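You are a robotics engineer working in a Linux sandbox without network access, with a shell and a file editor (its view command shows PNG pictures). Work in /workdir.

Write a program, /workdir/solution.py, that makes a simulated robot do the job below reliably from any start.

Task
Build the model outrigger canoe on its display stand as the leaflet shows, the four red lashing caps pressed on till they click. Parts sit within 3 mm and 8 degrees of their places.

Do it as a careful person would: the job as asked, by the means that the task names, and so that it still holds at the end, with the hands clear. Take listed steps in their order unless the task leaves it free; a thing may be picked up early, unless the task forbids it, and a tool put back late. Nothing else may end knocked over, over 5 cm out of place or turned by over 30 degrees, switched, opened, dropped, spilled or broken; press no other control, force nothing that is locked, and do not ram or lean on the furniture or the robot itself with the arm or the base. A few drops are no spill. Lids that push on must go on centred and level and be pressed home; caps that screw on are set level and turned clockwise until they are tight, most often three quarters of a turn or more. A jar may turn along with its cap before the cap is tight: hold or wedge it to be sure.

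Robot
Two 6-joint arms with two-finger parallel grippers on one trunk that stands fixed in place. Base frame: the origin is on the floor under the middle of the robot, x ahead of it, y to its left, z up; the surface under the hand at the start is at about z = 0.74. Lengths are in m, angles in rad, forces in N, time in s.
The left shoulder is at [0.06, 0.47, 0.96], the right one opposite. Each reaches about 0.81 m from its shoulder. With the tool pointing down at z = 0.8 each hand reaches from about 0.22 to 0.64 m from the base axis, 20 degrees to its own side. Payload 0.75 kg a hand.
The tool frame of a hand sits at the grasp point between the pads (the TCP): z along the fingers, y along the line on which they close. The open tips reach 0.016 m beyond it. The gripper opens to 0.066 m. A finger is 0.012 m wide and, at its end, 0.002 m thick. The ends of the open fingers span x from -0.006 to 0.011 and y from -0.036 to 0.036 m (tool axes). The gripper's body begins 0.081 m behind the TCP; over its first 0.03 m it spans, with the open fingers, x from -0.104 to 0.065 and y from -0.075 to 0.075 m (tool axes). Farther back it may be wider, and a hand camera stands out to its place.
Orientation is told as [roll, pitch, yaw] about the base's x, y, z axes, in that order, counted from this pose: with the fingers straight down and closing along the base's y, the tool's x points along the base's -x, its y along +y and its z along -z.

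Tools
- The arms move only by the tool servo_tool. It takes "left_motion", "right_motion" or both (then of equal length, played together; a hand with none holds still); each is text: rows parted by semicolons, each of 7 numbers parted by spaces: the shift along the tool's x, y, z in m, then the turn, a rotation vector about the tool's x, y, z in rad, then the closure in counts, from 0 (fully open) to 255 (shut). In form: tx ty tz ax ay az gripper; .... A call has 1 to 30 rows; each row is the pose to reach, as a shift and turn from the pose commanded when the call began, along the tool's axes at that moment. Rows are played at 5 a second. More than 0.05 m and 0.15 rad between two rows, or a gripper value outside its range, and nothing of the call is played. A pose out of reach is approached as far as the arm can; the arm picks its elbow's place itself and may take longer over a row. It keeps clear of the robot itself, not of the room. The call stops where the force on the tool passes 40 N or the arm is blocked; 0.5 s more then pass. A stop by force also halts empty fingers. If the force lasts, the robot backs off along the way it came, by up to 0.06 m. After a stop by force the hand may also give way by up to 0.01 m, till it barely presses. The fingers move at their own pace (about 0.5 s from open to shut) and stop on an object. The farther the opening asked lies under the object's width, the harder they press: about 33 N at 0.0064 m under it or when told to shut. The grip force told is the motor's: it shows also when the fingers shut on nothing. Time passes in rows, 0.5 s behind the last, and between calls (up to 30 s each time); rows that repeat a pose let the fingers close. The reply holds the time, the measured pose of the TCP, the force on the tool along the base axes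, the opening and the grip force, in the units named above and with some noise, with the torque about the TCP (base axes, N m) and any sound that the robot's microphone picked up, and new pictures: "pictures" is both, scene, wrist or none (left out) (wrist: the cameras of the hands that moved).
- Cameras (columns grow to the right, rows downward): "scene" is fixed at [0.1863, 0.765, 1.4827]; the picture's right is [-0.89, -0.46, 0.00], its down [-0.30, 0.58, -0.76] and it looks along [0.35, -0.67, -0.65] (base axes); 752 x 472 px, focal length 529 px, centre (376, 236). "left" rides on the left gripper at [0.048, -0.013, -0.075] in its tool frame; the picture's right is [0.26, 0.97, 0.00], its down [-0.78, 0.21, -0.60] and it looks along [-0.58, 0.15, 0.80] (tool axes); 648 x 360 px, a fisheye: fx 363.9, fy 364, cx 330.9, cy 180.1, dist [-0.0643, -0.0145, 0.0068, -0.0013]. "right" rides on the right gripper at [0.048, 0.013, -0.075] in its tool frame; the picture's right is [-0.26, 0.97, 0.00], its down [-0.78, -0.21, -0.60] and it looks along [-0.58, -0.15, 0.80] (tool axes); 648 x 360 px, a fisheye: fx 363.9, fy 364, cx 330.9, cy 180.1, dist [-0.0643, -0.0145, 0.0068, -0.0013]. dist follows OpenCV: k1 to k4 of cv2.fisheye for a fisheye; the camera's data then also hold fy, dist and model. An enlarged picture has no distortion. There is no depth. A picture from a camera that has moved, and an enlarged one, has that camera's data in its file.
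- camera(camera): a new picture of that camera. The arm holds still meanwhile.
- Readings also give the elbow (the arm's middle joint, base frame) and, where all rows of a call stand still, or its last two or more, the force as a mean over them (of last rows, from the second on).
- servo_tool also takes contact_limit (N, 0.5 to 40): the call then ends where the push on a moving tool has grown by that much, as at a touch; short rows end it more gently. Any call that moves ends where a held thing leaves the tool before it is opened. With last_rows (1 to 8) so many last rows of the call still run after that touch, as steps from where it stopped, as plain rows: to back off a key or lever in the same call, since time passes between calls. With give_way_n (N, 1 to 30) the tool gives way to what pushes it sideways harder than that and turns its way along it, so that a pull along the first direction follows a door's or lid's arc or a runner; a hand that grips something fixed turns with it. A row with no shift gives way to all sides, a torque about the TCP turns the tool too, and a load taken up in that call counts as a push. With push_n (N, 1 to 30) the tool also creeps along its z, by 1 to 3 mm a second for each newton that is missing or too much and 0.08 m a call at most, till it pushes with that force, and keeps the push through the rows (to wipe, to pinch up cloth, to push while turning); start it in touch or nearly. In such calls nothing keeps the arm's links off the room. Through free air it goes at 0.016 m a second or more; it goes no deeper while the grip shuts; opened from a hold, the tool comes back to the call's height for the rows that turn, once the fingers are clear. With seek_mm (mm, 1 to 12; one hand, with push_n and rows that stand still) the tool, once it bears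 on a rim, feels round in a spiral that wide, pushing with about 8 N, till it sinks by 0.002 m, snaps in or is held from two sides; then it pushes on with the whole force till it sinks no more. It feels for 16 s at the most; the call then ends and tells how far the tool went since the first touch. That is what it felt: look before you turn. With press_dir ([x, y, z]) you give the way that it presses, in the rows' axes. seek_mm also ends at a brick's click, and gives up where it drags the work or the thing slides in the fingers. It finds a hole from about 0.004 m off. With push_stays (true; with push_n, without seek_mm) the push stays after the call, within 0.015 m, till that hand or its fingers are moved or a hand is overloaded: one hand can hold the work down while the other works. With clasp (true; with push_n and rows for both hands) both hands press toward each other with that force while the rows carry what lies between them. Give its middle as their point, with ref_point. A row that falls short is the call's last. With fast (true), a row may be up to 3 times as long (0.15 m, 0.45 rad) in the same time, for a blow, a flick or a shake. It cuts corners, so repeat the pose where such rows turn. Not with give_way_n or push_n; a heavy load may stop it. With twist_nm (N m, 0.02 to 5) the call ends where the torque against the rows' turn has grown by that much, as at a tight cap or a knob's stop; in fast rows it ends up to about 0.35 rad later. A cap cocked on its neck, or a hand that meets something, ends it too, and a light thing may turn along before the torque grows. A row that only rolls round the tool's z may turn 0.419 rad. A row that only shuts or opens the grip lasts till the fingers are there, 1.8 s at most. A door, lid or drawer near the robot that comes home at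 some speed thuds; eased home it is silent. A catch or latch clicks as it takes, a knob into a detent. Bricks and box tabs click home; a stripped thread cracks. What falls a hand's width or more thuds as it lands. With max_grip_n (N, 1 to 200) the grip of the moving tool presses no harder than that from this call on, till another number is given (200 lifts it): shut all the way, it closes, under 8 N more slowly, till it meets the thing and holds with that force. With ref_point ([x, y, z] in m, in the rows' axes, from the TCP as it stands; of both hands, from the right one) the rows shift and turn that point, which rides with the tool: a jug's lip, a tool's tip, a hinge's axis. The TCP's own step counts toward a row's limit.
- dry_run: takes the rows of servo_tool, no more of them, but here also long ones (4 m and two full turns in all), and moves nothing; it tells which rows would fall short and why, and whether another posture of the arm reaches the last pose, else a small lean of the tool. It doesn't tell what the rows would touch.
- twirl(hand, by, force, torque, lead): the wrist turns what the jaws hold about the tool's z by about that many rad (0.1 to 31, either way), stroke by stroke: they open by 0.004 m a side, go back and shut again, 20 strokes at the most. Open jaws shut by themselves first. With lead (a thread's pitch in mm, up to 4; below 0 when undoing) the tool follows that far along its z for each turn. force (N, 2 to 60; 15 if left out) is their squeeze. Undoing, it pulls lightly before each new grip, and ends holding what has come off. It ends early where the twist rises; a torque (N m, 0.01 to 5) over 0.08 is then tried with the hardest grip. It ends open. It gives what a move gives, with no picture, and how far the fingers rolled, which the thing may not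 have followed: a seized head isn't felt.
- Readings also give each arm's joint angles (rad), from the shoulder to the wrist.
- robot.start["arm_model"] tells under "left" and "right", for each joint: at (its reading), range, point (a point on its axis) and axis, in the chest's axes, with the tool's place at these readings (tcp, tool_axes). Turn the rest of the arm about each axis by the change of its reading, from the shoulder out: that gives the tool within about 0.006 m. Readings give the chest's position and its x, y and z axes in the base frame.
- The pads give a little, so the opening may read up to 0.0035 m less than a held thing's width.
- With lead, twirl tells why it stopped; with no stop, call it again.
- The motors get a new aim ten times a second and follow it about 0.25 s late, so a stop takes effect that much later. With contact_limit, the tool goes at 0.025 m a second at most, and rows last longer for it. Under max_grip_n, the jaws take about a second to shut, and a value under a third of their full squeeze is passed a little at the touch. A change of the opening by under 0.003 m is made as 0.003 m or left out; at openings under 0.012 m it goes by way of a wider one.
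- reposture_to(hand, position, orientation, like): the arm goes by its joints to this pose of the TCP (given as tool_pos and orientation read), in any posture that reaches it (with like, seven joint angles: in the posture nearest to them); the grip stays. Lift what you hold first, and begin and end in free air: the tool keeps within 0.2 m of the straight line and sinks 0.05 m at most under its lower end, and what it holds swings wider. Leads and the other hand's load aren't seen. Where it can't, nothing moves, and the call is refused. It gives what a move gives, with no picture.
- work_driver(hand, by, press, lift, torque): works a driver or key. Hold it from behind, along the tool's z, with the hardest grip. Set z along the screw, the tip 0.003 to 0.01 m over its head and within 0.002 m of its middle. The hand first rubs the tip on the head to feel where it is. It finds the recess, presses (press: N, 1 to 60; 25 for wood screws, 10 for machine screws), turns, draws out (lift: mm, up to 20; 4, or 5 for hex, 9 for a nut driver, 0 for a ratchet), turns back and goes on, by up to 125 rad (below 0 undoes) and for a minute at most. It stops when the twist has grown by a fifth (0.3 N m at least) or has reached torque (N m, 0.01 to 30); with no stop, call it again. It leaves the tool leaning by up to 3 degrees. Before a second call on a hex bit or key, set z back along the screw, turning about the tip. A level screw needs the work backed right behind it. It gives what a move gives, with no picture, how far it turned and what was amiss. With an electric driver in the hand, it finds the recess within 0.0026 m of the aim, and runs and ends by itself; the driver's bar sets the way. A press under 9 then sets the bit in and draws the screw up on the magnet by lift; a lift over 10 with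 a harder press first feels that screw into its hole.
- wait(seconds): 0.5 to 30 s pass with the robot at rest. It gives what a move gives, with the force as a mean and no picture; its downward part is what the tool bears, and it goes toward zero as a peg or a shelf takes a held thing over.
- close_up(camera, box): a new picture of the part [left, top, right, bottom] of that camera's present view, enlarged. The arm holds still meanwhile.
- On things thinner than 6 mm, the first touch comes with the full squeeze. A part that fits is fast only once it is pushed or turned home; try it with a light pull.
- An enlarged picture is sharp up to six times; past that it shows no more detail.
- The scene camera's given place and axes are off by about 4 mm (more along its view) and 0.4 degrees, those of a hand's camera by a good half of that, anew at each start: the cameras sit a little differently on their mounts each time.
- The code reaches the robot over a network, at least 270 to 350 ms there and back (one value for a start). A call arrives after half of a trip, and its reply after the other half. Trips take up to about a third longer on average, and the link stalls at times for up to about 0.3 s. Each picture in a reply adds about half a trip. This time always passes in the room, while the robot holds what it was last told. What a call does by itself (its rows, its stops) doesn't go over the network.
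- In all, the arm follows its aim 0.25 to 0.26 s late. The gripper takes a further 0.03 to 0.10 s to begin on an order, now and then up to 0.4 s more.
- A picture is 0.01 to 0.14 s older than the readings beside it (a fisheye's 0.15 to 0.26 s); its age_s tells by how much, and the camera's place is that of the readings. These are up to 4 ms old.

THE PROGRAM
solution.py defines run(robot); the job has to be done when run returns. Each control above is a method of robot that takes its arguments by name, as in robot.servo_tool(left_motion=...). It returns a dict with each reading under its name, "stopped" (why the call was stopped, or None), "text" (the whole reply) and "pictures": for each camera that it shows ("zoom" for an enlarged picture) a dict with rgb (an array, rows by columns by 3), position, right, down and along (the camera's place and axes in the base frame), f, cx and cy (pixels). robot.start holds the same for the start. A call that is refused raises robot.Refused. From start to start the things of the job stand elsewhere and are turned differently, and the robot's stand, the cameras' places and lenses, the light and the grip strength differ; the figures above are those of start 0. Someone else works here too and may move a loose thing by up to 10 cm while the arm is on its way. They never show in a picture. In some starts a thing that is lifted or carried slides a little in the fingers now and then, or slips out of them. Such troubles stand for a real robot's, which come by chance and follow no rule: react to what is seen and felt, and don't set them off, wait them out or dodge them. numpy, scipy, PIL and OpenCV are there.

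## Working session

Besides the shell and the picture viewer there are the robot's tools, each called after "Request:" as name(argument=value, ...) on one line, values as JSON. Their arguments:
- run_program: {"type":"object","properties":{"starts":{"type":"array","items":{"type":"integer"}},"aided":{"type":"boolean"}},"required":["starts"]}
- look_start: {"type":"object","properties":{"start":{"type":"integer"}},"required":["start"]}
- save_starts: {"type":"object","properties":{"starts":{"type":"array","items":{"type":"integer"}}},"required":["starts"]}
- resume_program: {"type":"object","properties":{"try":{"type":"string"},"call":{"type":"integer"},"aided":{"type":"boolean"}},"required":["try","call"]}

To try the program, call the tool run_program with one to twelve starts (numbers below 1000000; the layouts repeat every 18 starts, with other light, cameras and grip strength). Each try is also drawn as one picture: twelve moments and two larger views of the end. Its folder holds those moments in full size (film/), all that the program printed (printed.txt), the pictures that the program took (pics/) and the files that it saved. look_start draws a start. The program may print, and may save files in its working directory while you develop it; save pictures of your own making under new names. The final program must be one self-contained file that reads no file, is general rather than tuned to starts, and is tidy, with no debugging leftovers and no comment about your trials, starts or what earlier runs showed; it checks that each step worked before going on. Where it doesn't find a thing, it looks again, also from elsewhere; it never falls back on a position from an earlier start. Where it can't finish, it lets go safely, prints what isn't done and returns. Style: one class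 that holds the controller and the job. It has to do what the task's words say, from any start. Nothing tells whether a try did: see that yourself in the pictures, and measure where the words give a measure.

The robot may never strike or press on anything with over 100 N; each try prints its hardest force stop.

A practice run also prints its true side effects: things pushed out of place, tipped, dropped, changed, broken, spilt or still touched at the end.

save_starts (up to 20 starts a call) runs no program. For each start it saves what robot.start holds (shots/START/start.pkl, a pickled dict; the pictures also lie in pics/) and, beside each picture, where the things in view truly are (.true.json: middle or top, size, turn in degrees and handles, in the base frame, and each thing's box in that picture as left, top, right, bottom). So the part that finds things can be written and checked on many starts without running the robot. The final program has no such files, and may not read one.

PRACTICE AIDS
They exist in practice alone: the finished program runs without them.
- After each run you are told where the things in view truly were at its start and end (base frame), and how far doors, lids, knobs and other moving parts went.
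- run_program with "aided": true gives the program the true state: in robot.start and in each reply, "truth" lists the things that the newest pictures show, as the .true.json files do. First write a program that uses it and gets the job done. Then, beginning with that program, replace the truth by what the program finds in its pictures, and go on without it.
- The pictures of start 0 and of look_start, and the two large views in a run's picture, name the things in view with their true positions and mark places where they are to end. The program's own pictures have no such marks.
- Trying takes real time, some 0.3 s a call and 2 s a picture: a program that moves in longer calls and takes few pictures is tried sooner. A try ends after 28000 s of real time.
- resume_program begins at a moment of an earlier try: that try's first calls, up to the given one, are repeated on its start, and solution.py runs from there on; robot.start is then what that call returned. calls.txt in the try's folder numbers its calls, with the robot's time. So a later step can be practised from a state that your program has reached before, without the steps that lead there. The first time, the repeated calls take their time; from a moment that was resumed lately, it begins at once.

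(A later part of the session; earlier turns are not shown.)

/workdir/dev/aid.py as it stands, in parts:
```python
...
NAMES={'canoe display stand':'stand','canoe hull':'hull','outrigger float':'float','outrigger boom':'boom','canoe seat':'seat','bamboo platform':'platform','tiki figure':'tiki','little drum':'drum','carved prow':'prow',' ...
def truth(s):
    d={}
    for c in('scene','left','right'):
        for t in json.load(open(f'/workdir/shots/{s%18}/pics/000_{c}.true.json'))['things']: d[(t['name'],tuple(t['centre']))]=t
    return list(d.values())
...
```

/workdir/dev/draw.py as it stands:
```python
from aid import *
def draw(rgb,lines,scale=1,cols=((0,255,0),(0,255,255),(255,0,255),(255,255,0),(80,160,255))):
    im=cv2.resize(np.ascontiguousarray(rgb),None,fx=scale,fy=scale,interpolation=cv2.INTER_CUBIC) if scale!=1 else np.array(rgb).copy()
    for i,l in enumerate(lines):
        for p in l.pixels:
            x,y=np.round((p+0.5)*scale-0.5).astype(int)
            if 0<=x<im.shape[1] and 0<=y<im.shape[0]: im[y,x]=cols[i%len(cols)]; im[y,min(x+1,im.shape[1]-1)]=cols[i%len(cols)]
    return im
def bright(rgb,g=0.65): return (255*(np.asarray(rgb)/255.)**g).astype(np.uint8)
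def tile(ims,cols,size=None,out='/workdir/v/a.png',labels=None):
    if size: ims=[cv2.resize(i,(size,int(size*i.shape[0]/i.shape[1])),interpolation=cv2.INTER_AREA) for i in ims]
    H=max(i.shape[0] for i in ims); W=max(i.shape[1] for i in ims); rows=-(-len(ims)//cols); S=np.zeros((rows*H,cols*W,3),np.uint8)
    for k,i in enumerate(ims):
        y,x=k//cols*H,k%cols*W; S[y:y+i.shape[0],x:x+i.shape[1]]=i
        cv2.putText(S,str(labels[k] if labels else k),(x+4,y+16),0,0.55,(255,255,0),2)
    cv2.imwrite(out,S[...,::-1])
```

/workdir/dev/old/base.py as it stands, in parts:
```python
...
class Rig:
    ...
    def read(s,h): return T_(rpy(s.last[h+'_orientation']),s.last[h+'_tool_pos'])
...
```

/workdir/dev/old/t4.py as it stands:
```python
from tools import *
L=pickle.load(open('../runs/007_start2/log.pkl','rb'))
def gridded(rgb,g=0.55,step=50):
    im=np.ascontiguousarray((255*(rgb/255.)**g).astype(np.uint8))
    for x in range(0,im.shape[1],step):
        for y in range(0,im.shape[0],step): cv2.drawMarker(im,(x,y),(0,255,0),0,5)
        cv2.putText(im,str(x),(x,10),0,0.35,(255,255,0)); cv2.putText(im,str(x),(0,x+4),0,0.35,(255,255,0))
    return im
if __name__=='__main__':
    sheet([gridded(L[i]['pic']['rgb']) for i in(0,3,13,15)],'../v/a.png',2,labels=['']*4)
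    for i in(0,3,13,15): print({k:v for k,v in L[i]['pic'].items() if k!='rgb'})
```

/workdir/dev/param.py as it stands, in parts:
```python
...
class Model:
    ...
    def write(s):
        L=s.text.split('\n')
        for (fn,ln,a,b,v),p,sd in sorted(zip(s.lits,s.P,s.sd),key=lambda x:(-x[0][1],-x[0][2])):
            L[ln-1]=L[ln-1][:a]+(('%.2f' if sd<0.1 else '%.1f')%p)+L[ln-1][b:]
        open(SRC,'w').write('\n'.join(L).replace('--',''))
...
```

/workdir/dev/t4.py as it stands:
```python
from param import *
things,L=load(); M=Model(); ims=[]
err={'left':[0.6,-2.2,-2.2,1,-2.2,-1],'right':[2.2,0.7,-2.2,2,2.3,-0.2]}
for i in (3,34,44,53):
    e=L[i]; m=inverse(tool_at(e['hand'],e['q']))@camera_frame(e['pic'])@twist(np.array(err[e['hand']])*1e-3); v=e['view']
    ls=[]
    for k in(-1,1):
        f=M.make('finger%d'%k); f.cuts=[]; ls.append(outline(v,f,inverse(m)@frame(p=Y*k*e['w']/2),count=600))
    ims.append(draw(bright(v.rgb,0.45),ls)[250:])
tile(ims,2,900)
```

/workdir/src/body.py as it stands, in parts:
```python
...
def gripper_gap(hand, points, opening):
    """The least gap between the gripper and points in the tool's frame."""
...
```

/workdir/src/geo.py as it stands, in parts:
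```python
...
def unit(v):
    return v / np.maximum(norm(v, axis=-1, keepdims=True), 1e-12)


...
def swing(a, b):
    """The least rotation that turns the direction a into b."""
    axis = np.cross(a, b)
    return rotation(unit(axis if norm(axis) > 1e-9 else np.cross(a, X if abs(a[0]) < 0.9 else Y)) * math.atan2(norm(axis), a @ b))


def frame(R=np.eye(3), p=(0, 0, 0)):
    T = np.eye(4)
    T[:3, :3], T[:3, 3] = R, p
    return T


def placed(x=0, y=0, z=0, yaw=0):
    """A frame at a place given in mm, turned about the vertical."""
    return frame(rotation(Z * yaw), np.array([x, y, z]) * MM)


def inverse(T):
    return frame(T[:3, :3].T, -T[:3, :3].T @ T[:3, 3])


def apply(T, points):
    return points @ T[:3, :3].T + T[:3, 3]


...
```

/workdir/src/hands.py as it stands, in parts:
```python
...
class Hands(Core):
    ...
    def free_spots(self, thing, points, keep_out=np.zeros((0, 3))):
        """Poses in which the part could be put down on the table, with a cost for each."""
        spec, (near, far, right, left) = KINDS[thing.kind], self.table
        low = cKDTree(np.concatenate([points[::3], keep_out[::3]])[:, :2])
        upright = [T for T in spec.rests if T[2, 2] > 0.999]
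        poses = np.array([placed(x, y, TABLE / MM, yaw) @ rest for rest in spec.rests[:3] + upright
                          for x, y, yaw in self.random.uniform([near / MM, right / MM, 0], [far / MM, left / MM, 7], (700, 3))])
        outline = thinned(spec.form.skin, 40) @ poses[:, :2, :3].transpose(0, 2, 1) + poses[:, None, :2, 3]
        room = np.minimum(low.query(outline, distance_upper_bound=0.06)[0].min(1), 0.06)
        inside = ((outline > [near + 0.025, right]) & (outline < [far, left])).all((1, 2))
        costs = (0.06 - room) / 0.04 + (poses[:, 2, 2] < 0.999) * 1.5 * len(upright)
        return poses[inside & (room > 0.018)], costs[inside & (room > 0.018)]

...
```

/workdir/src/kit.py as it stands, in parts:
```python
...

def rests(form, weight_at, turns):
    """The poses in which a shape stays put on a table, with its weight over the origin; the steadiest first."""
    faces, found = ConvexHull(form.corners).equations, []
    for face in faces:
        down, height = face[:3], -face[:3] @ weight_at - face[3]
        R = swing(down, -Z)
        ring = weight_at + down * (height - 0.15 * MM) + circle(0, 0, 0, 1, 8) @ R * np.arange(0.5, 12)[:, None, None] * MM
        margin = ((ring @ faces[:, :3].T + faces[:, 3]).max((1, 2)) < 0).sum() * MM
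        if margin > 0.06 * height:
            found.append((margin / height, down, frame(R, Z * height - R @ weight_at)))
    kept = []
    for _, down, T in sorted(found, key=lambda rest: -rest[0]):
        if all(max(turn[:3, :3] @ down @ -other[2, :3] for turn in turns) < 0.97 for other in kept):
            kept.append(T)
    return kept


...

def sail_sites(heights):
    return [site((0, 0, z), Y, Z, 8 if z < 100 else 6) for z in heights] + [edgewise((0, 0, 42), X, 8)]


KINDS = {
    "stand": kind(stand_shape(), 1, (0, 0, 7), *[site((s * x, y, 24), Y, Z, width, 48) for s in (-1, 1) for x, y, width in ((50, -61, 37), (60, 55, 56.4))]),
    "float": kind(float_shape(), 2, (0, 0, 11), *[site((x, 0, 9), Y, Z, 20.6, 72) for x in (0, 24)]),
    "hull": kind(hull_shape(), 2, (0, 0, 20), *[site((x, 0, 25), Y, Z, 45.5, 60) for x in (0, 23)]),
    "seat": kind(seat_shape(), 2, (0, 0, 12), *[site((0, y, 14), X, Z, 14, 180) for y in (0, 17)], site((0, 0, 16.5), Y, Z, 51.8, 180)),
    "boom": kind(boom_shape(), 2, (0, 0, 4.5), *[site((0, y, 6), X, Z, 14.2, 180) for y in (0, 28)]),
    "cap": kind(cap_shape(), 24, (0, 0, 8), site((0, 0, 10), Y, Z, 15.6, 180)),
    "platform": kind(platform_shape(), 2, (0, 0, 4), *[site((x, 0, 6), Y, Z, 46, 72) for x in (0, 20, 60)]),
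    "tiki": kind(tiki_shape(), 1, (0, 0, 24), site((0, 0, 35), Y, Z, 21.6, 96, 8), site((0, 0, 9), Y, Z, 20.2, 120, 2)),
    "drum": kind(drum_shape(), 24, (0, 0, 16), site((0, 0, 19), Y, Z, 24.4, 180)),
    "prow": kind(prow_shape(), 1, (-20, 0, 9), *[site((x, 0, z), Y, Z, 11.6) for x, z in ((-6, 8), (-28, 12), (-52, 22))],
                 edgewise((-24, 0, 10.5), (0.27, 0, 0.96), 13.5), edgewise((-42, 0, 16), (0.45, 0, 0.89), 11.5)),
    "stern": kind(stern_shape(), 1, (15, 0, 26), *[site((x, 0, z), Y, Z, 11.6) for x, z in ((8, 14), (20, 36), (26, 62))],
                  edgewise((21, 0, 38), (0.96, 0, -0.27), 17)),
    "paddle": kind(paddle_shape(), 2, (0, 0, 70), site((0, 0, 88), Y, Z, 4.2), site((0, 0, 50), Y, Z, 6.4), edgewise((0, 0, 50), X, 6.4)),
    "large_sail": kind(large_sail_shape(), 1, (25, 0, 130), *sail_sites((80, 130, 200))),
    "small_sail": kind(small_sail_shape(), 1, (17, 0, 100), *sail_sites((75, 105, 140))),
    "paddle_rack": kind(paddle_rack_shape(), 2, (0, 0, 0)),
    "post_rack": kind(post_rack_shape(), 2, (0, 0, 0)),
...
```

View /workdir/start0/pics/000_scene.png

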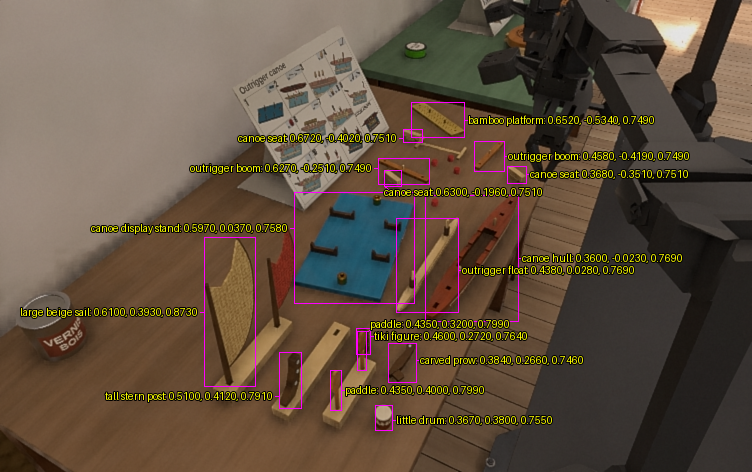

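View /workdir/v/leaf.png

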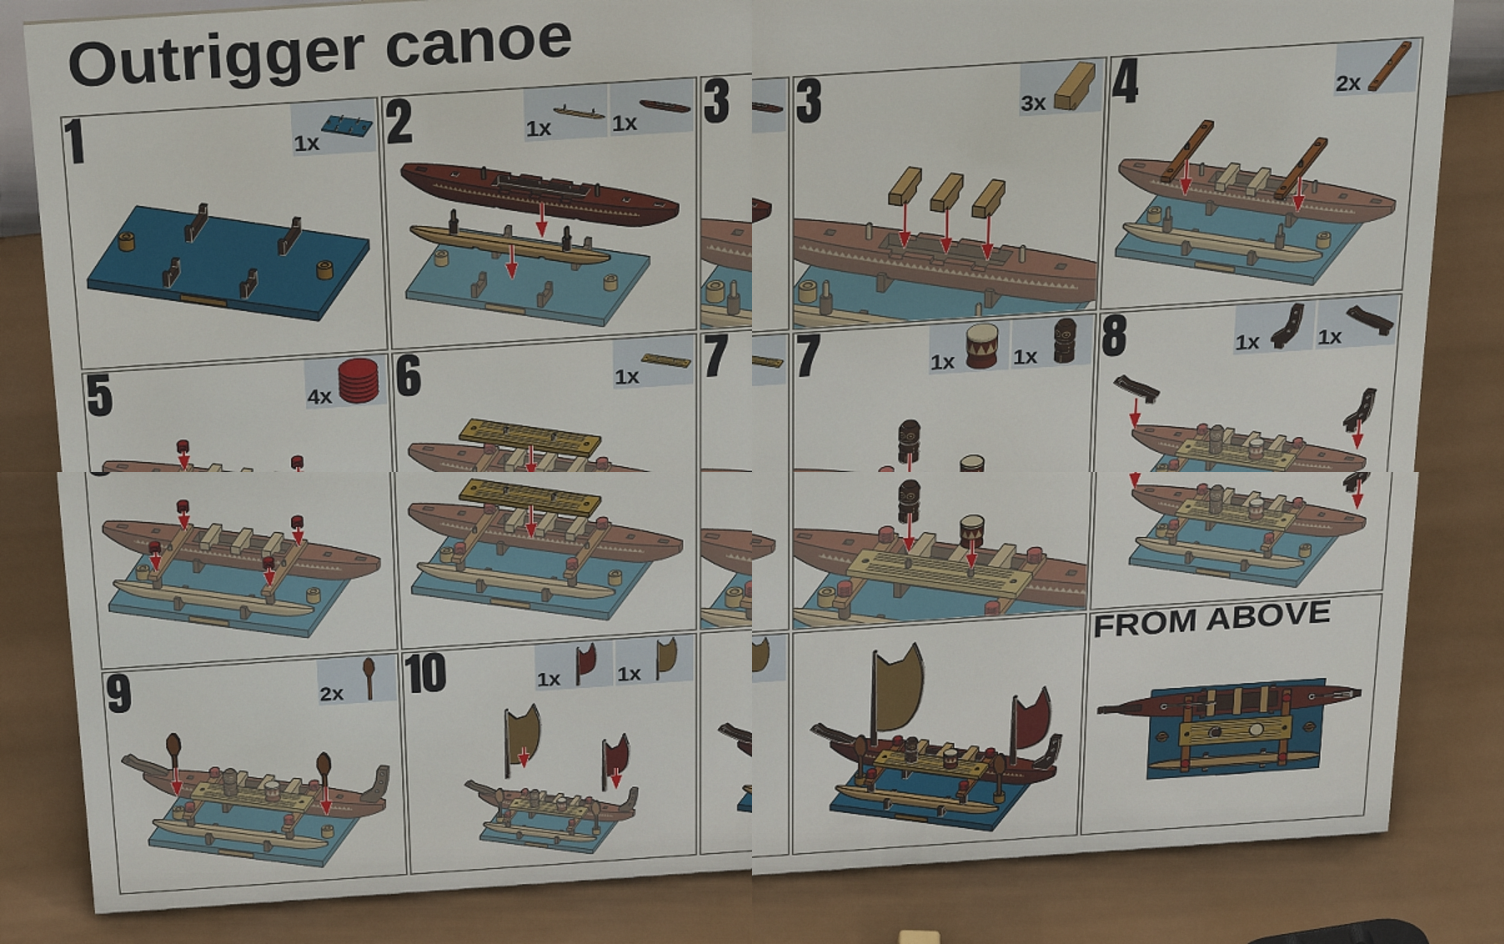

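```bash
cd /workdir/dev && cat > t7.py <<'E'
from aid import *
for k,v in KINDS.items(): print(k,len(v.grasps),' | '.join('%.2f %.2f %.2f h%.1f'%(*(-r[2,:3]+0).round(2)+0,apply(r,v.weight_at)[2]*1e3) for r in v.rests)[:400])
E
time python t7.py; cat param.py | head -80; ls ../runs
```

```text
stand 66 0.00 0.00 -1.00 h7.0 | 0.00 0.01 1.00 h27.5 | 0.00 0.98 0.19 h86.8
float 23 0.00 0.00 -1.00 h11.3 | 0.00 -0.99 -0.16 h10.1 | 0.00 -0.99 0.16 h10.2 | 0.00 -0.75 -0.66 h11.5
hull 27 0.00 0.00 -1.00 h20.0 | 0.00 -1.00 -0.09 h21.5 | 0.00 -0.68 0.74 h30.1 | 0.00 0.89 -0.46 h22.4
seat 186 -1.00 0.00 0.00 h7.0 | 0.00 0.00 1.00 h9.3 | 0.00 0.00 -1.00 h12.0 | 0.00 -1.00 0.00 h25.9
boom 113 0.00 0.00 -1.00 h4.5 | -1.00 0.00 0.00 h7.1 | 0.00 0.00 1.00 h14.5
cap 62 0.00 0.00 -1.00 h8.0 | 0.00 0.00 1.00 h8.0 | -0.38 -0.92 0.00 h7.7
platform 63 0.00 0.00 -1.00 h4.0 | 0.00 0.46 0.89 h14.1 | 0.00 1.00 0.00 h23.0 | 0.00 0.00 1.00 h15.0
tiki 356 0.00 0.00 -1.00 h24.0 | 0.00 0.00 1.00 h23.3 | -0.38 -0.92 -0.01 h10.7 | 0.13 -0.99 -0.01 h10.7 | 0.99 0.13 -0.01 h10.7 | 0.38 0.92 -0.01 h10.7 | -0.61 -0.79 -0.01 h10.7 | -0.99 0.13 -0.01 h10.7 | 0.79 0.61 -0.01 h10.7 | -0.79 0.61 -0.01 h10.7 | -0.61 0.79 -0.01 h10.7 | -0.38 0.92 -0.01 h10.7 | 0.99 -0.13 -0.01 h10.7 | 0.92 -0.38 -0.01 h10.7 | 0.79 -0.61 -0.01 h10.7 | 0.38 -0.92 -0.01 h10.7 | 0.61
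drum 62 0.00 0.00 1.00 h13.4 | 0.00 0.00 -1.00 h16.0 | -0.99 -0.13 -0.01 h12.2
prow 188 0.00 -1.00 0.00 h5.8 | 0.00 1.00 0.00 h5.8 | 0.36 0.00 0.93 h8.3 | -0.54 0.00 -0.84 h13.6
stern 159 0.00 -1.00 0.00 h5.9 | 0.00 1.00 0.00 h5.9 | -0.90 0.00 0.43 h17.8 | 0.98 0.00 -0.20 h12.4 | 0.88 0.00 -0.48 h12.9
paddle 119 -0.01 -1.00 0.03 h3.1 | -1.00 0.00 -0.09 h9.8
large_sail 96 0.02 1.00 0.01 h3.1 | 0.02 -1.00 0.01 h3.1 | -1.00 0.00 0.01 h28.4
small_sail 127 0.01 -1.00 0.02 h3.0 | 0.01 1.00 0.02 h3.0 | -1.00 0.00 0.02 h20.1
paddle_rack 0 0.00 0.00 -1.00 h0.0 | 0.00 0.00 1.00 h20.7
post_rack 0 0.00 0.00 -1.00 h0.0 | 0.00 0.00 1.00 h18.5
sail_rack 0 0.00 0.00 -1.00 h0.0 | 0.00 0.00 1.00 h18.1
rail 0 0.00 0.00 -1.00 h0.0 | 0.00 0.00 1.00 h4.4
"""shapes.py with its float literals as free parameters"""
from draw import *
import ast,forms as FM
SRC='/workdir/src/shapes.py'
class Model:
    def __init__(s):
        s.text=open(SRC).read(); tree=ast.parse(s.text); s.lits=[]
        class V(ast.NodeTransformer):
            def visit_FunctionDef(v,n): v.fn=n.name; return v.generic_visit(n)
            def visit_Constant(v,n):
                if isinstance(n.value,float):
                    s.lits.append((v.fn,n.lineno,n.col_offset,n.end_col_offset,n.value))
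                    return ast.copy_location(ast.parse('P[%d]'%(len(s.lits)-1),mode='eval').body,n)
                return n
        V.fn=''; s.code=compile(ast.fix_missing_locations(V().visit(tree)),'s','exec')
        s.P=np.array([l[4] for l in s.lits]); s.P0=s.P.copy(); s.ns={'P':s.P}; exec(s.code,s.ns)
        s.sd=np.array([0.03 if l[0] in('hull_shape','float_shape') and 0<l[4]<1 and round(l[4],1)!=l[4] else 1.5 for l in s.lits]); s.dep={}
    def make(s,n):
        return s.ns['finger_shape'](int(n[6:])) if n.startswith('finger') else s.ns[n+'_shape']()
    def build(s,n):
        f=s.make(n); s.ns['shape']=lambda *p,cuts=():np.concatenate([x.edges for x in p]); f.D={}
        for i in s.dep.get(n,range(len(s.P))):
            s.P[i]+=1e-3; D=(s.make(n)[:,:2]-f.edges[:,:2])/1e-3; s.P[i]-=1e-3
            if np.abs(D).max()>1e-7: f.D[i]=D
        s.dep[n]=list(f.D); s.ns['shape']=FM.shape; return f
    def write(s):
        L=s.text.split('\n')
        for (fn,ln,a,b,v),p,sd in sorted(zip(s.lits,s.P,s.sd),key=lambda x:(-x[0][1],-x[0][2])):
            L[ln-1]=L[ln-1][:a]+(('%.2f' if sd<0.1 else '%.1f')%p)+L[ln-1][b:]
        open(SRC,'w').write('\n'.join(L).replace('--',''))
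def ray(e,px,z):
    v=make_view(e['pic']); d=e['Tc'][:3,:3]@np.r_[(np.array(px)-v.centre)/v.f,1]; o=e['Tc'][:3,3]; return o+d*(z-o[2])/d[2]
def lines_of(M,F,things,e,count=260):
    v=e['view']; back=inverse(e['Tc']); items=[(t,F[t.kind],back@t.T) for t in things if t.set==e['set']]
    fing=[(F['finger%d'%k],inverse(e['mount'])@frame(p=Y*k*e['w']/2),3*MM) for k in(-1,1)]; out=[]
    for t,f,T in items:
        c=apply(T,f.centre)
        if c[2]<0.02 or norm(c)>0.3+3*f.radius or (np.abs(project(v,c)-324)>324+1.2*v.f*f.radius/c[2]).any(): continue
        near=[(g,W,0) for u,g,W in items if u is not t and norm(np.cross(apply(W,g.centre),unit(c)))<g.radius+1.5*f.radius]
        l=outline(v,f,T,near+fing,count)
        if len(l.points)>5: l.T=T; l.t=t; out.append(l)
    return out
def bundle(M,things,L,sched,free=None):
    n=len(M.P)+6*len(things)+6*len(L)
    for i,t in enumerate(things): t.at=len(M.P)+6*i
    for reach,width,fp in sched:
        F={k:M.build(k) for k in {t.kind for t in things}|{'finger1','finger-1'}}; H=np.zeros((n,n)); g=np.zeros(n); sc=[]
        sd=M.sd*fp*np.array([1 if free is None or any(l[0].startswith(k) for k in free) else 1e-4 for l in M.lits])+1e-6
        k=np.arange(len(M.P)); H[k,k]=1/sd**2; g[k]=(M.P0-M.P)/sd**2*0.3
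        for t in things:
            I=np.linalg.inv(t.S); b=slice(t.at,t.at+6); H[b,b]+=I; g[b]+=I@untwist(inverse(t.T)@t.T0)
        for j,e in enumerate(L):
            c=len(M.P)+6*len(things)+6*j; b=slice(c,c+6); I=np.linalg.inv(spread(5,0.015)); H[b,b]+=I; g[b]+=I@untwist(inverse(e['Tc'])@e['Tc0']); v=e['view']; e['H']=np.zeros((6,6)); s=[]
            for l in lines_of(M,F,things,e):
                rows=np.einsum('ni,nij->nj',l.normals,pixel_motion(v,l.points)); f=F[l.t.kind]
                off,tr=nearest_crossing(*crossings(v,l.pixels,l.normals,reach),np.zeros(len(rows)),width); s.append(tr)
                loc=rows[:,:3]@l.T[:3,:3]; ids=list(f.D)
                Jp=np.array([((f.D[i][l.edge,0]*(1-l.share[:,None])+f.D[i][l.edge,1]*l.share[:,None])*loc).sum(1) for i in ids]).reshape(len(ids),len(rows)).T
                J=np.c_[Jp,rows@adjoint(l.T),-rows]; idx=np.r_[ids,l.t.at+np.arange(6),c+np.arange(6)].astype(int)
                w=tr/(4+4*(0.25*MM*v.f/l.points[:,2])**2); H[np.ix_(idx,idx)]+=(J.T*w)@J; g[idx]+=(J.T*w)@off; e['H']+=(rows.T*w)@rows
            e['score']=np.concatenate(s).mean() if s else 0; sc.append(e['score'])
        d=np.linalg.solve(H,g); M.P+=d[:len(M.P)]
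        for t in things: t.T=t.T@twist(d[t.at:t.at+6])
        for j,e in enumerate(L): c=len(M.P)+6*len(things)+6*j; e['Tc']=e['Tc']@twist(d[c:c+6])
        print(reach,width,'score %.3f min %.2f'%(np.mean(sc),np.min(sc)))
    M.C=np.linalg.inv(H); return F
def coarse(M,F,things,e,kinds=None,S=spread(4,0.01)):
    ls=[l for l in lines_of(M,F,things,e,120) if kinds is None or l.t.kind in kinds]
    if not ls: return
    P=np.concatenate([l.points for l in ls]); d=hunt(e['view'],np.concatenate([l.pixels for l in ls]),np.concatenate([l.normals for l in ls]),-pixel_motion(e['view'],P),S); e['Tc']=e['Tc']@twist(d)
def show(M,things,L,ids,cols,size,out='/workdir/v/a.png',crop=None):
    F={k:M.make(k) for k in {t.kind for t in things}|{'finger1','finger-1'}}
    ims=[draw(bright(L[i]['view'].rgb),lines_of(M,F,things,L[i],900)) for i in ids]
    if crop: ims=[im[crop:-crop,crop:-crop] for im in ims]
    tile(ims,cols,size,out,ids)
def save(things,L,name='/workdir/dev/b.pkl'): pickle.dump((things,[{k:v for k,v in e.items() if k!='view'} for e in L]),open(name,'wb'))
def load(name='/workdir/dev/b.pkl'):
    things,L=pickle.load(open(name,'rb'))
    for e in L: e['view']=make_view(e['pic'])
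    return things,L
002_start1
003_start15
004_start0
005_start2
006_start4
006_start6
007_start2
007_start7
008_start4
008_start9
009_start4
009_start9
010_start4
010_start9
011_start4
012_start4
013_start4
014_start4
015_start4/workdir/src/kit.py:31: RuntimeWarning: divide by zero encountered in scalar divide
  found.append((margin / height, down, frame(R, Z * height - R @ weight_at)))

real	0m1.545s
user	0m1.692s
sys	0m0.089s
```

```bash
cd /workdir/dev && cat > /tmp/a.py <<'E'
from aid import *
import collections
d=collections.defaultdict(list)
for s in range(18):
    for t in truth(s):
        n=NAMES.get(t['name'],t['name']); d[n].append((round(t['tilt']),round(t['foot_top_z'][0]*1e3-740),round(t['foot_top_z'][1]*1e3-740)))
for k,v in d.items(): print(k,dict(collections.Counter(v)))
print(truth(4)[0]); 
for s in range(18):
    L={}
    for t in truth(s): L.setdefault(NAMES.get(t['name'],t['name']),[]).append('%d,%d/%d'%(t['centre'][0]*1e3,t['centre'][1]*1e3,t['yaw']))
    print(s,' '.join(k[:4]+':'+';'.join(L[k]) for k in('stand','float','hull','platform','prow','tiki','drum','large_sail','boom','seat') if k in L))
E
PYTHONPATH=. python /tmp/a.py 2>/dev/null
```

```text
(no output)
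```

```bash
cd /workdir/dev && cp /tmp/a.py t8.py && python t8.py 2>&1 | tail -50
```

```text
/workdir/src/kit.py:31: RuntimeWarning: divide by zero encountered in scalar divide
  found.append((margin / height, down, frame(R, Z * height - R @ weight_at)))
stand {(0, 0, 36): 18}
hull {(0, 0, 59): 18}
float {(0, 0, 59): 18}
boom {(0, 0, 19): 36}
seat {(0, 0, 23): 54}
platform {(0, 0, 19): 6, (10, 0, 27): 1, (4, 0, 27): 1, (0, 7, 26): 5, (13, 0, 29): 1, (1, 0, 22): 2, (3, 0, 28): 1, (4, 0, 33): 1}
tiki {(0, 0, 48): 18}
drum {(0, 0, 30): 18}
prow {(90, 0, 12): 17, (19, -11, 58): 1}
stern {(2, 4, 98): 18}
paddle {(0, 4, 114): 36}
large_sail {(3, 1, 265): 18}
{'name': 'canoe display stand', 'centre': [0.518, 0.05, 0.758], 'size': [0.3, 0.175, 0.036], 'yaw': -90.0, 'tilt': 0, 'foot_top_z': [0.74, 0.776], 'box': [363, 58, 573, 206]}
0 stan:597,37/-78 floa:438,28/-91 hull:360,-23/-95 plat:652,-534/-31 prow:384,266/66 tiki:460,272/-43 drum:367,380/145 larg:610,393/-90 boom:458,-419/173;627,-251/-101 seat:630,-196/64;368,-351/56;672,-402/-95
1 stan:642,91/-95 floa:484,117/-95 hull:408,67/-93 plat:662,-444/148 prow:563,315/-90 tiki:604,391/85 drum:403,512/40 larg:660,443/-90 boom:711,-241/-73;448,-477/56 seat:527,-167/-110;441,-214/-1;424,-309/-173
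2 stan:568,50/-90 floa:431,82/-90 hull:359,63/91 plat:519,-486/25 prow:336,328/-85 tiki:596,230/-164 drum:684,310/-43 larg:610,443/-90 boom:575,-213/-83;559,-259/-94 seat:693,-200/-146;385,-295/6;577,-156/123
3 stan:577,109/-98 floa:432,100/-86 hull:368,100/-90 plat:614,-370/33 prow:551,402/-114 tiki:380,562/-90 drum:305,268/92 larg:610,493/-90 boom:534,-158/-98;657,-235/-84 seat:380,-253/-76;395,-439/6;682,-152/67
4 stan:518,50/-90 floa:383,76/-91 hull:317,33/-87 plat:531,-435/-66 prow:515,229/158 tiki:430,246/-78 drum:305,273/162 larg:560,443/-90 boom:344,-452/105;593,-148/71 seat:425,-268/-16;319,-254/146;404,-341/-107
5 stan:664,179/-5 floa:446,170/-92 hull:369,139/-93 plat:598,-302/1 prow:671,480/-141 tiki:479,386/-34 drum:346,466/163 larg:610,493/-90 boom:660,-55/72;606,-234/-98 seat:558,-146/114;402,-169/63;517,-368/-121
6 stan:491,2/-89 floa:340,6/-92 hull:278,-104/-91 plat:557,-461/-93 prow:396,520/170 tiki:431,226/-106 drum:560,305/-178 larg:510,393/-90 boom:438,-253/92;551,-314/-71 seat:407,-204/64;308,-369/-78;309,-438/90
7 stan:536,15/-94 floa:384,29/-89 hull:318,0/-90 plat:492,-456/-175 prow:259,121/95 tiki:504,455/-160 drum:322,366/-172 larg:560,393/-90 boom:597,-255/-70;593,-348/112 seat:372,-286/-140;399,-192/139;363,-363/-172
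8 stan:568,0/-90 floa:430,36/-83 hull:356,25/-90 plat:574,-472/67 prow:555,184/-5 tiki:411,247/98 drum:645,224/86 larg:610,393/-90 boom:602,-275/-5;662,-245/-16 seat:499,-295/-34;433,-291/-6;530,-211/155
9 stan:633,111/-96 floa:475,74/-86 hull:413,52/-90 plat:666,-415/-124 prow:424,334/166 tiki:606,417/-107 drum:435,518/29 larg:660,443/-90 boom:674,-139/-123;566,-241/73 seat:546,-96/-88;552,-168/102;527,-364/102
10 stan:520,43/-85 floa:375,9/-97 hull:301,129/-92 plat:468,-375/180 prow:287,521/170 tiki:498,270/-27 drum:361,508/70 larg:560,443/-90 boom:497,-233/91;565,-169/93 seat:459,-304/18;539,-490/73;321,-391/-52
11 stan:544,-3/73 floa:386,50/-90 hull:316,79/-87 plat:564,-373/1 prow:401,548/-113 tiki:583,205/-90 drum:441,214/-82 larg:560,443/-90 boom:577,-206/-90;352,-484/-9 seat:398,-225/-1;360,-353/-107;416,-319/-167
12 stan:535,-30/-102 floa:388,-36/-89 hull:320,-44/-90 plat:512,-439/-9 prow:295,324/-134 tiki:268,18/5 drum:370,198/-98 larg:560,343/-90 boom:527,-303/89;573,-340/-89 seat:510,-219/-86;292,-310/-20;426,-239/-114
13 stan:646,104/177 floa:410,65/-78 hull:321,63/-90 plat:538,-277/-9 prow:323,529/-163 tiki:501,231/87 drum:266,76/-19 larg:560,443/-90 boom:405,-198/-96;540,-99/-28 seat:542,-202/-73;348,-292/18;633,-417/-95
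14 stan:532,70/-88 floa:400,71/-92 hull:322,91/-88 plat:556,-340/13 prow:532,574/-29 tiki:674,332/-99 drum:410,261/-27 larg:560,443/-90 boom:602,-209/73;377,-219/-143 seat:353,-438/21;379,-329/-1;605,-462/-143
15 stan:511,-8/-91 floa:386,0/-90 hull:303,-5/98 plat:579,-491/-127 prow:655,81/-145 tiki:397,438/91 drum:676,353/53 larg:560,393/-90 boom:510,-221/-88;384,-520/-92 seat:653,-223/81;315,-338/176;309,-272/40
16 stan:514,-78/-92 floa:360,-31/-88 hull:294,-110/-91 plat:562,-502/1 prow:671,-157/87 tiki:302,176/142 drum:498,346/58 larg:560,293/-90 boom:427,-369/90;523,-596/102 seat:350,-469/-93;565,-326/-77;361,-260/-18
17 stan:536,84/-95 floa:397,128/-91 hull:312,164/-94 plat:508,-436/81 prow:293,427/-124 tiki:644,429/-146 drum:507,282/-80 larg:560,443/-90 boom:556,-210/-83;638,-336/47 seat:628,-117/-170;374,-229/-59;396,-428/171
```

```bash
cd /workdir/src && python - <<'E'
s=open('kit.py').read()
a=s.index('def rests('); b=s.index('def sail_sites')
s=s[:a]+'''def rest(form, weight_at, down):
    """The pose on a table, with its weight over the origin, of a shape that lies on the face its weight bears on along down."""
    faces = ConvexHull(form.corners).equations
    heights = -faces[:, :3] @ weight_at - faces[:, 3]
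    face = np.argmax(faces[:, :3] @ down / heights)
    R = swing(faces[face, :3], -Z)
    return frame(R, Z * heights[face] - R @ weight_at)


def kind(form, turns, weight_at, downs, *sites):
    """A kind of part: its shape, the turns about z that leave it alike, its centre of mass, how it can lie and its grasps."""
    grasps = [grasp for grasps in sites for grasp in grasps
              if min(gripper_gap(hand, apply(inverse(grasp.T), form.skin), grasp.width + 6 * MM) for hand in HANDS) > 0]
    turns, weight_at = np.array([placed(yaw=2 * np.pi * i / turns) for i in range(turns)]), np.array(weight_at) * MM
    return Record(form=form, turns=turns, weight_at=weight_at, grasps=grasps, rests=[rest(form, weight_at, down) for down in downs],
                  gaps={}, tools=np.array([turns @ grasp.T for grasp in grasps]), widths=np.array([[grasp.width] for grasp in grasps]))


'''+s[b:]
for k,old,downs in (('stand','(0, 0, 7)','[-Z]'),('float','(0, 0, 11)','[-Z, Y]'),('hull','(0, 0, 20)','[-Z, Y]'),('seat','(0, 0, 12)','[-Z, X, Z]'),('boom','(0, 0, 4.5)','[-Z, X, unit(Z + X * 0.9)]'),
   ('cap','(0, 0, 8)','[-Z, Z, X]'),('platform','(0, 0, 4)','[-Z, unit(Z + Y * 0.4)]'),('tiki','(0, 0, 24)','[-Z, X, Y, -X, -Y]'),('drum','(0, 0, 16)','[-Z, Z, X]'),('prow','(-20, 0, 9)','[Y, -Y]'),('stern','(15, 0, 26)','[Y, -Y]'),
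   ('paddle','(0, 0, 70)','[Y]'),('large_sail','(25, 0, 130)','[Y, -Y]'),('small_sail','(17, 0, 100)','[Y, -Y]')):
    i=s.index('"%s": kind('%k); j=s.index(old,i)+len(old); s=s[:j]+', '+downs+s[j:]
s=s.replace('2, (0, 0, 0)),','2, (0, 0, 2), [-Z]),')
open('kit.py','w').write(s)
s=open('hands.py').read()
s=s.replace('''        upright = [T for T in spec.rests if T[2, 2] > 0.999]
        poses = np.array([placed(x, y, TABLE / MM, yaw) @ rest for rest in spec.rests[:3] + upright
''','''        upright = spec.rests[0][2, 2] > 0.999
        poses = np.array([placed(x, y, TABLE / MM, yaw) @ rest for rest in spec.rests[:2] + spec.rests[:1]
''').replace("(poses[:, 2, 2] < 0.999) * 1.5 * len(upright)","(poses[:, 2, 2] < 0.999) * 1.5 * upright")
open('hands.py','w').write(s)
E
cd ../dev && python t7.py; grep -n "" ../runs/015_start4/printed.txt | tail -42 | cut -c1-170
```

```text
stand 66 0.00 0.00 -1.00 h7.0
float 23 0.00 0.00 -1.00 h11.3 | 0.00 0.99 -0.16 h10.1
hull 27 0.00 0.00 -1.00 h20.0 | 0.00 1.00 -0.09 h21.5
seat 186 0.00 0.00 -1.00 h12.0 | 1.00 0.00 0.00 h7.0 | 0.00 0.00 1.00 h9.3
boom 113 0.00 0.00 -1.00 h4.5 | 1.00 0.00 0.00 h7.1 | 0.88 0.00 0.47 h8.3
cap 62 0.00 0.00 -1.00 h8.0 | 0.00 0.00 1.00 h8.0 | 0.99 -0.13 0.00 h7.7
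platform 63 0.00 0.00 -1.00 h4.0 | 0.00 0.46 0.89 h14.1
tiki 356 0.00 0.00 -1.00 h24.0 | 0.99 0.13 -0.01 h10.7 | 0.13 0.99 -0.01 h10.7 | -0.99 -0.13 -0.01 h10.7 | 0.13 -0.99 -0.01 h10.7
drum 62 0.00 0.00 -1.00 h16.0 | 0.00 0.00 1.00 h13.4 | 0.99 0.13 -0.01 h12.2
prow 188 0.00 1.00 0.00 h5.8 | 0.00 -1.00 0.00 h5.8
stern 159 0.00 1.00 0.00 h5.9 | 0.00 -1.00 0.00 h5.9
paddle 119 -0.01 1.00 0.03 h3.1
large_sail 96 0.02 1.00 0.01 h3.1 | 0.02 -1.00 0.01 h3.1
small_sail 127 0.01 1.00 0.02 h3.0 | 0.01 -1.00 0.02 h3.0
paddle_rack 0 0.00 0.00 -1.00 h2.0
post_rack 0 0.00 0.00 -1.00 h2.0
sail_rack 0 0.00 0.00 -1.00 h2.0
rail 0 0.00 0.00 -1.00 h2.0
77:[181 301s]   down 10.0 [ 0.8  0.2  6.8 -0.2 -0.3 -0.3] [-12.3, -13.1, 4.6]
78:[182 302s]   down 6.0 [-0.1  0.7  6.7  0.  -0.2 -0.4] [1.7, 0.6, 4.8]
79:[183 303s]   down 2.0 [-0.4 -0.3  1.9 -0.2  0.   0.1] [-0.3, -0.6, 6.5]
80:[184 304s]   down -2.0 [-0.8  0.9  1.7  0.1  0.3 -0.1] [-2.8, -5.8, 9.3]
81:[185 307s]   wiggle 1 [-1.  -0.1  2.1  0.2  0.3 -0.1] [5.0, 3.4, -5.4]
82:[186 310s]   wiggle 1.8 [-0.9  0.6  1.8  0.2  0.2  0. ] [19.0, 19.7, -4.7]
83:[187 313s]   wiggle 2.6 [-1.   1.   1.6  0.1  0.   0.1] [17.8, 17.9, -6.8]
84:[188 313s]    right [0.799 0.781] rel [-0.4  0.7  0.6 -0.  -0.1 -0. ]
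85:[189 313s]    left [0.704 0.811] rel [-0.3  0.9  1.1  0.3  0.  -0. ]
86:[192 318s]    right [0.796 0.768] rel [-0.1  0.4  0.5 -0.4 -0.7  0. ]
87:[193 318s]    left [0.736 0.818] rel [ 0.   0.7  0.9  0.9 -0.6 -0.2]
88:[193 318s] boom right cost 0.10 [0. 0. 6.] z [ 0.  0. -1.]
89:[199 331s] grip 0.014 22.9
90:[204 347s]    right [0.739 0.782 0.802] rel [-0.9 -1.8 37.6 -0.4  1.6 -0. ]
91:[205 347s]    left [0.771 0.777 0.781] rel [-0.7 -0.9 36.7 -0.9 -0.  -0. ]
92:[210 353s]    right [0.734 0.708 0.797] rel [-0.7 -1.2 21.  -0.2  0.4  0.2]
93:[211 353s]    left [0.763 0.794 0.795] rel [-0.6 -0.9 20.9 -0.3  0.3  0.2]
94:[215 358s] hover [ 1.2 -0.3 22.5 -0.  -0.4  0.1]
95:[216 360s]   down 15.6 [-0.4 -0.2 14.3 -0.1 -0.2  0.1] [2.9, 3.1, 4.7]
96:[217 360s]   down 11.6 [-0.  -0.4 11.6 -0.1  0.  -0.2] [8.9, 12.7, -0.1]
97:[218 362s]   down 7.6 [ 0.2 -0.6  6.5  0.1  0.1  0.1] [3.9, 4.5, 5.7]
98:[219 363s]   down 3.6 [ 0.4 -0.9  1.8 -0.2 -0.2  0. ] [-14.5, -18.3, 1.6]
99:[220 364s]   down -0.4 [-0.8 -0.   1.1  0.   0.2  0. ] [1.4, 2.4, 10.0]
100:[221 364s]    right [0.735 0.816 0.747] rel [-0.7  0.1  1.   0.1  0.3  0.1]
101:[222 364s]    left [0.702 0.78  0.797] rel [-0.7  0.2  0.9  0.1  0.4  0.1]
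102:[225 368s]    right [0.77  0.803 0.786] rel [-1.   0.3  1.5 -0.2 -0.   0.1]
103:[226 368s]    left [0.691 0.782 0.783] rel [-1.1  0.4  1.3  0.4  1.5  0.1]
104:Traceback (most recent call last):
105:  File "<frozen runpy>", line 203, in _run_module_as_main
106:  File "<frozen runpy>", line 88, in _run_code
109:  File "/workdir/dev/exp1.py", line 72, in run
110:    for i in range(3,8): b.do(i)
111:                         ~~~~^^^
112:  File "/workdir/dev/exp1.py", line 68, in do
113:    step=b.steps[i]; th=next(t for t in b.things if t.kind==step.kind and t.parent is None); hand=b.take(step,th); tg=b.hover(step,hand); b.snap('hover%d'%i); b.lower
114:                                                                                                  ~~~~~~^^^^^^^^^
115:  File "/workdir/dev/exp1.py", line 33, in take
116:    cost,hand,g,turn=b.direct(step,th); b.rename(th,turn); step.thing=th; b.say(step.kind,hand,'cost %.2f'%cost,g.point*1e3,'z',g.T[:3,2])
117:    ^^^^^^^^^^^^^^^^
118:ValueError: not enough values to unpack (expected 4, got 1)
```

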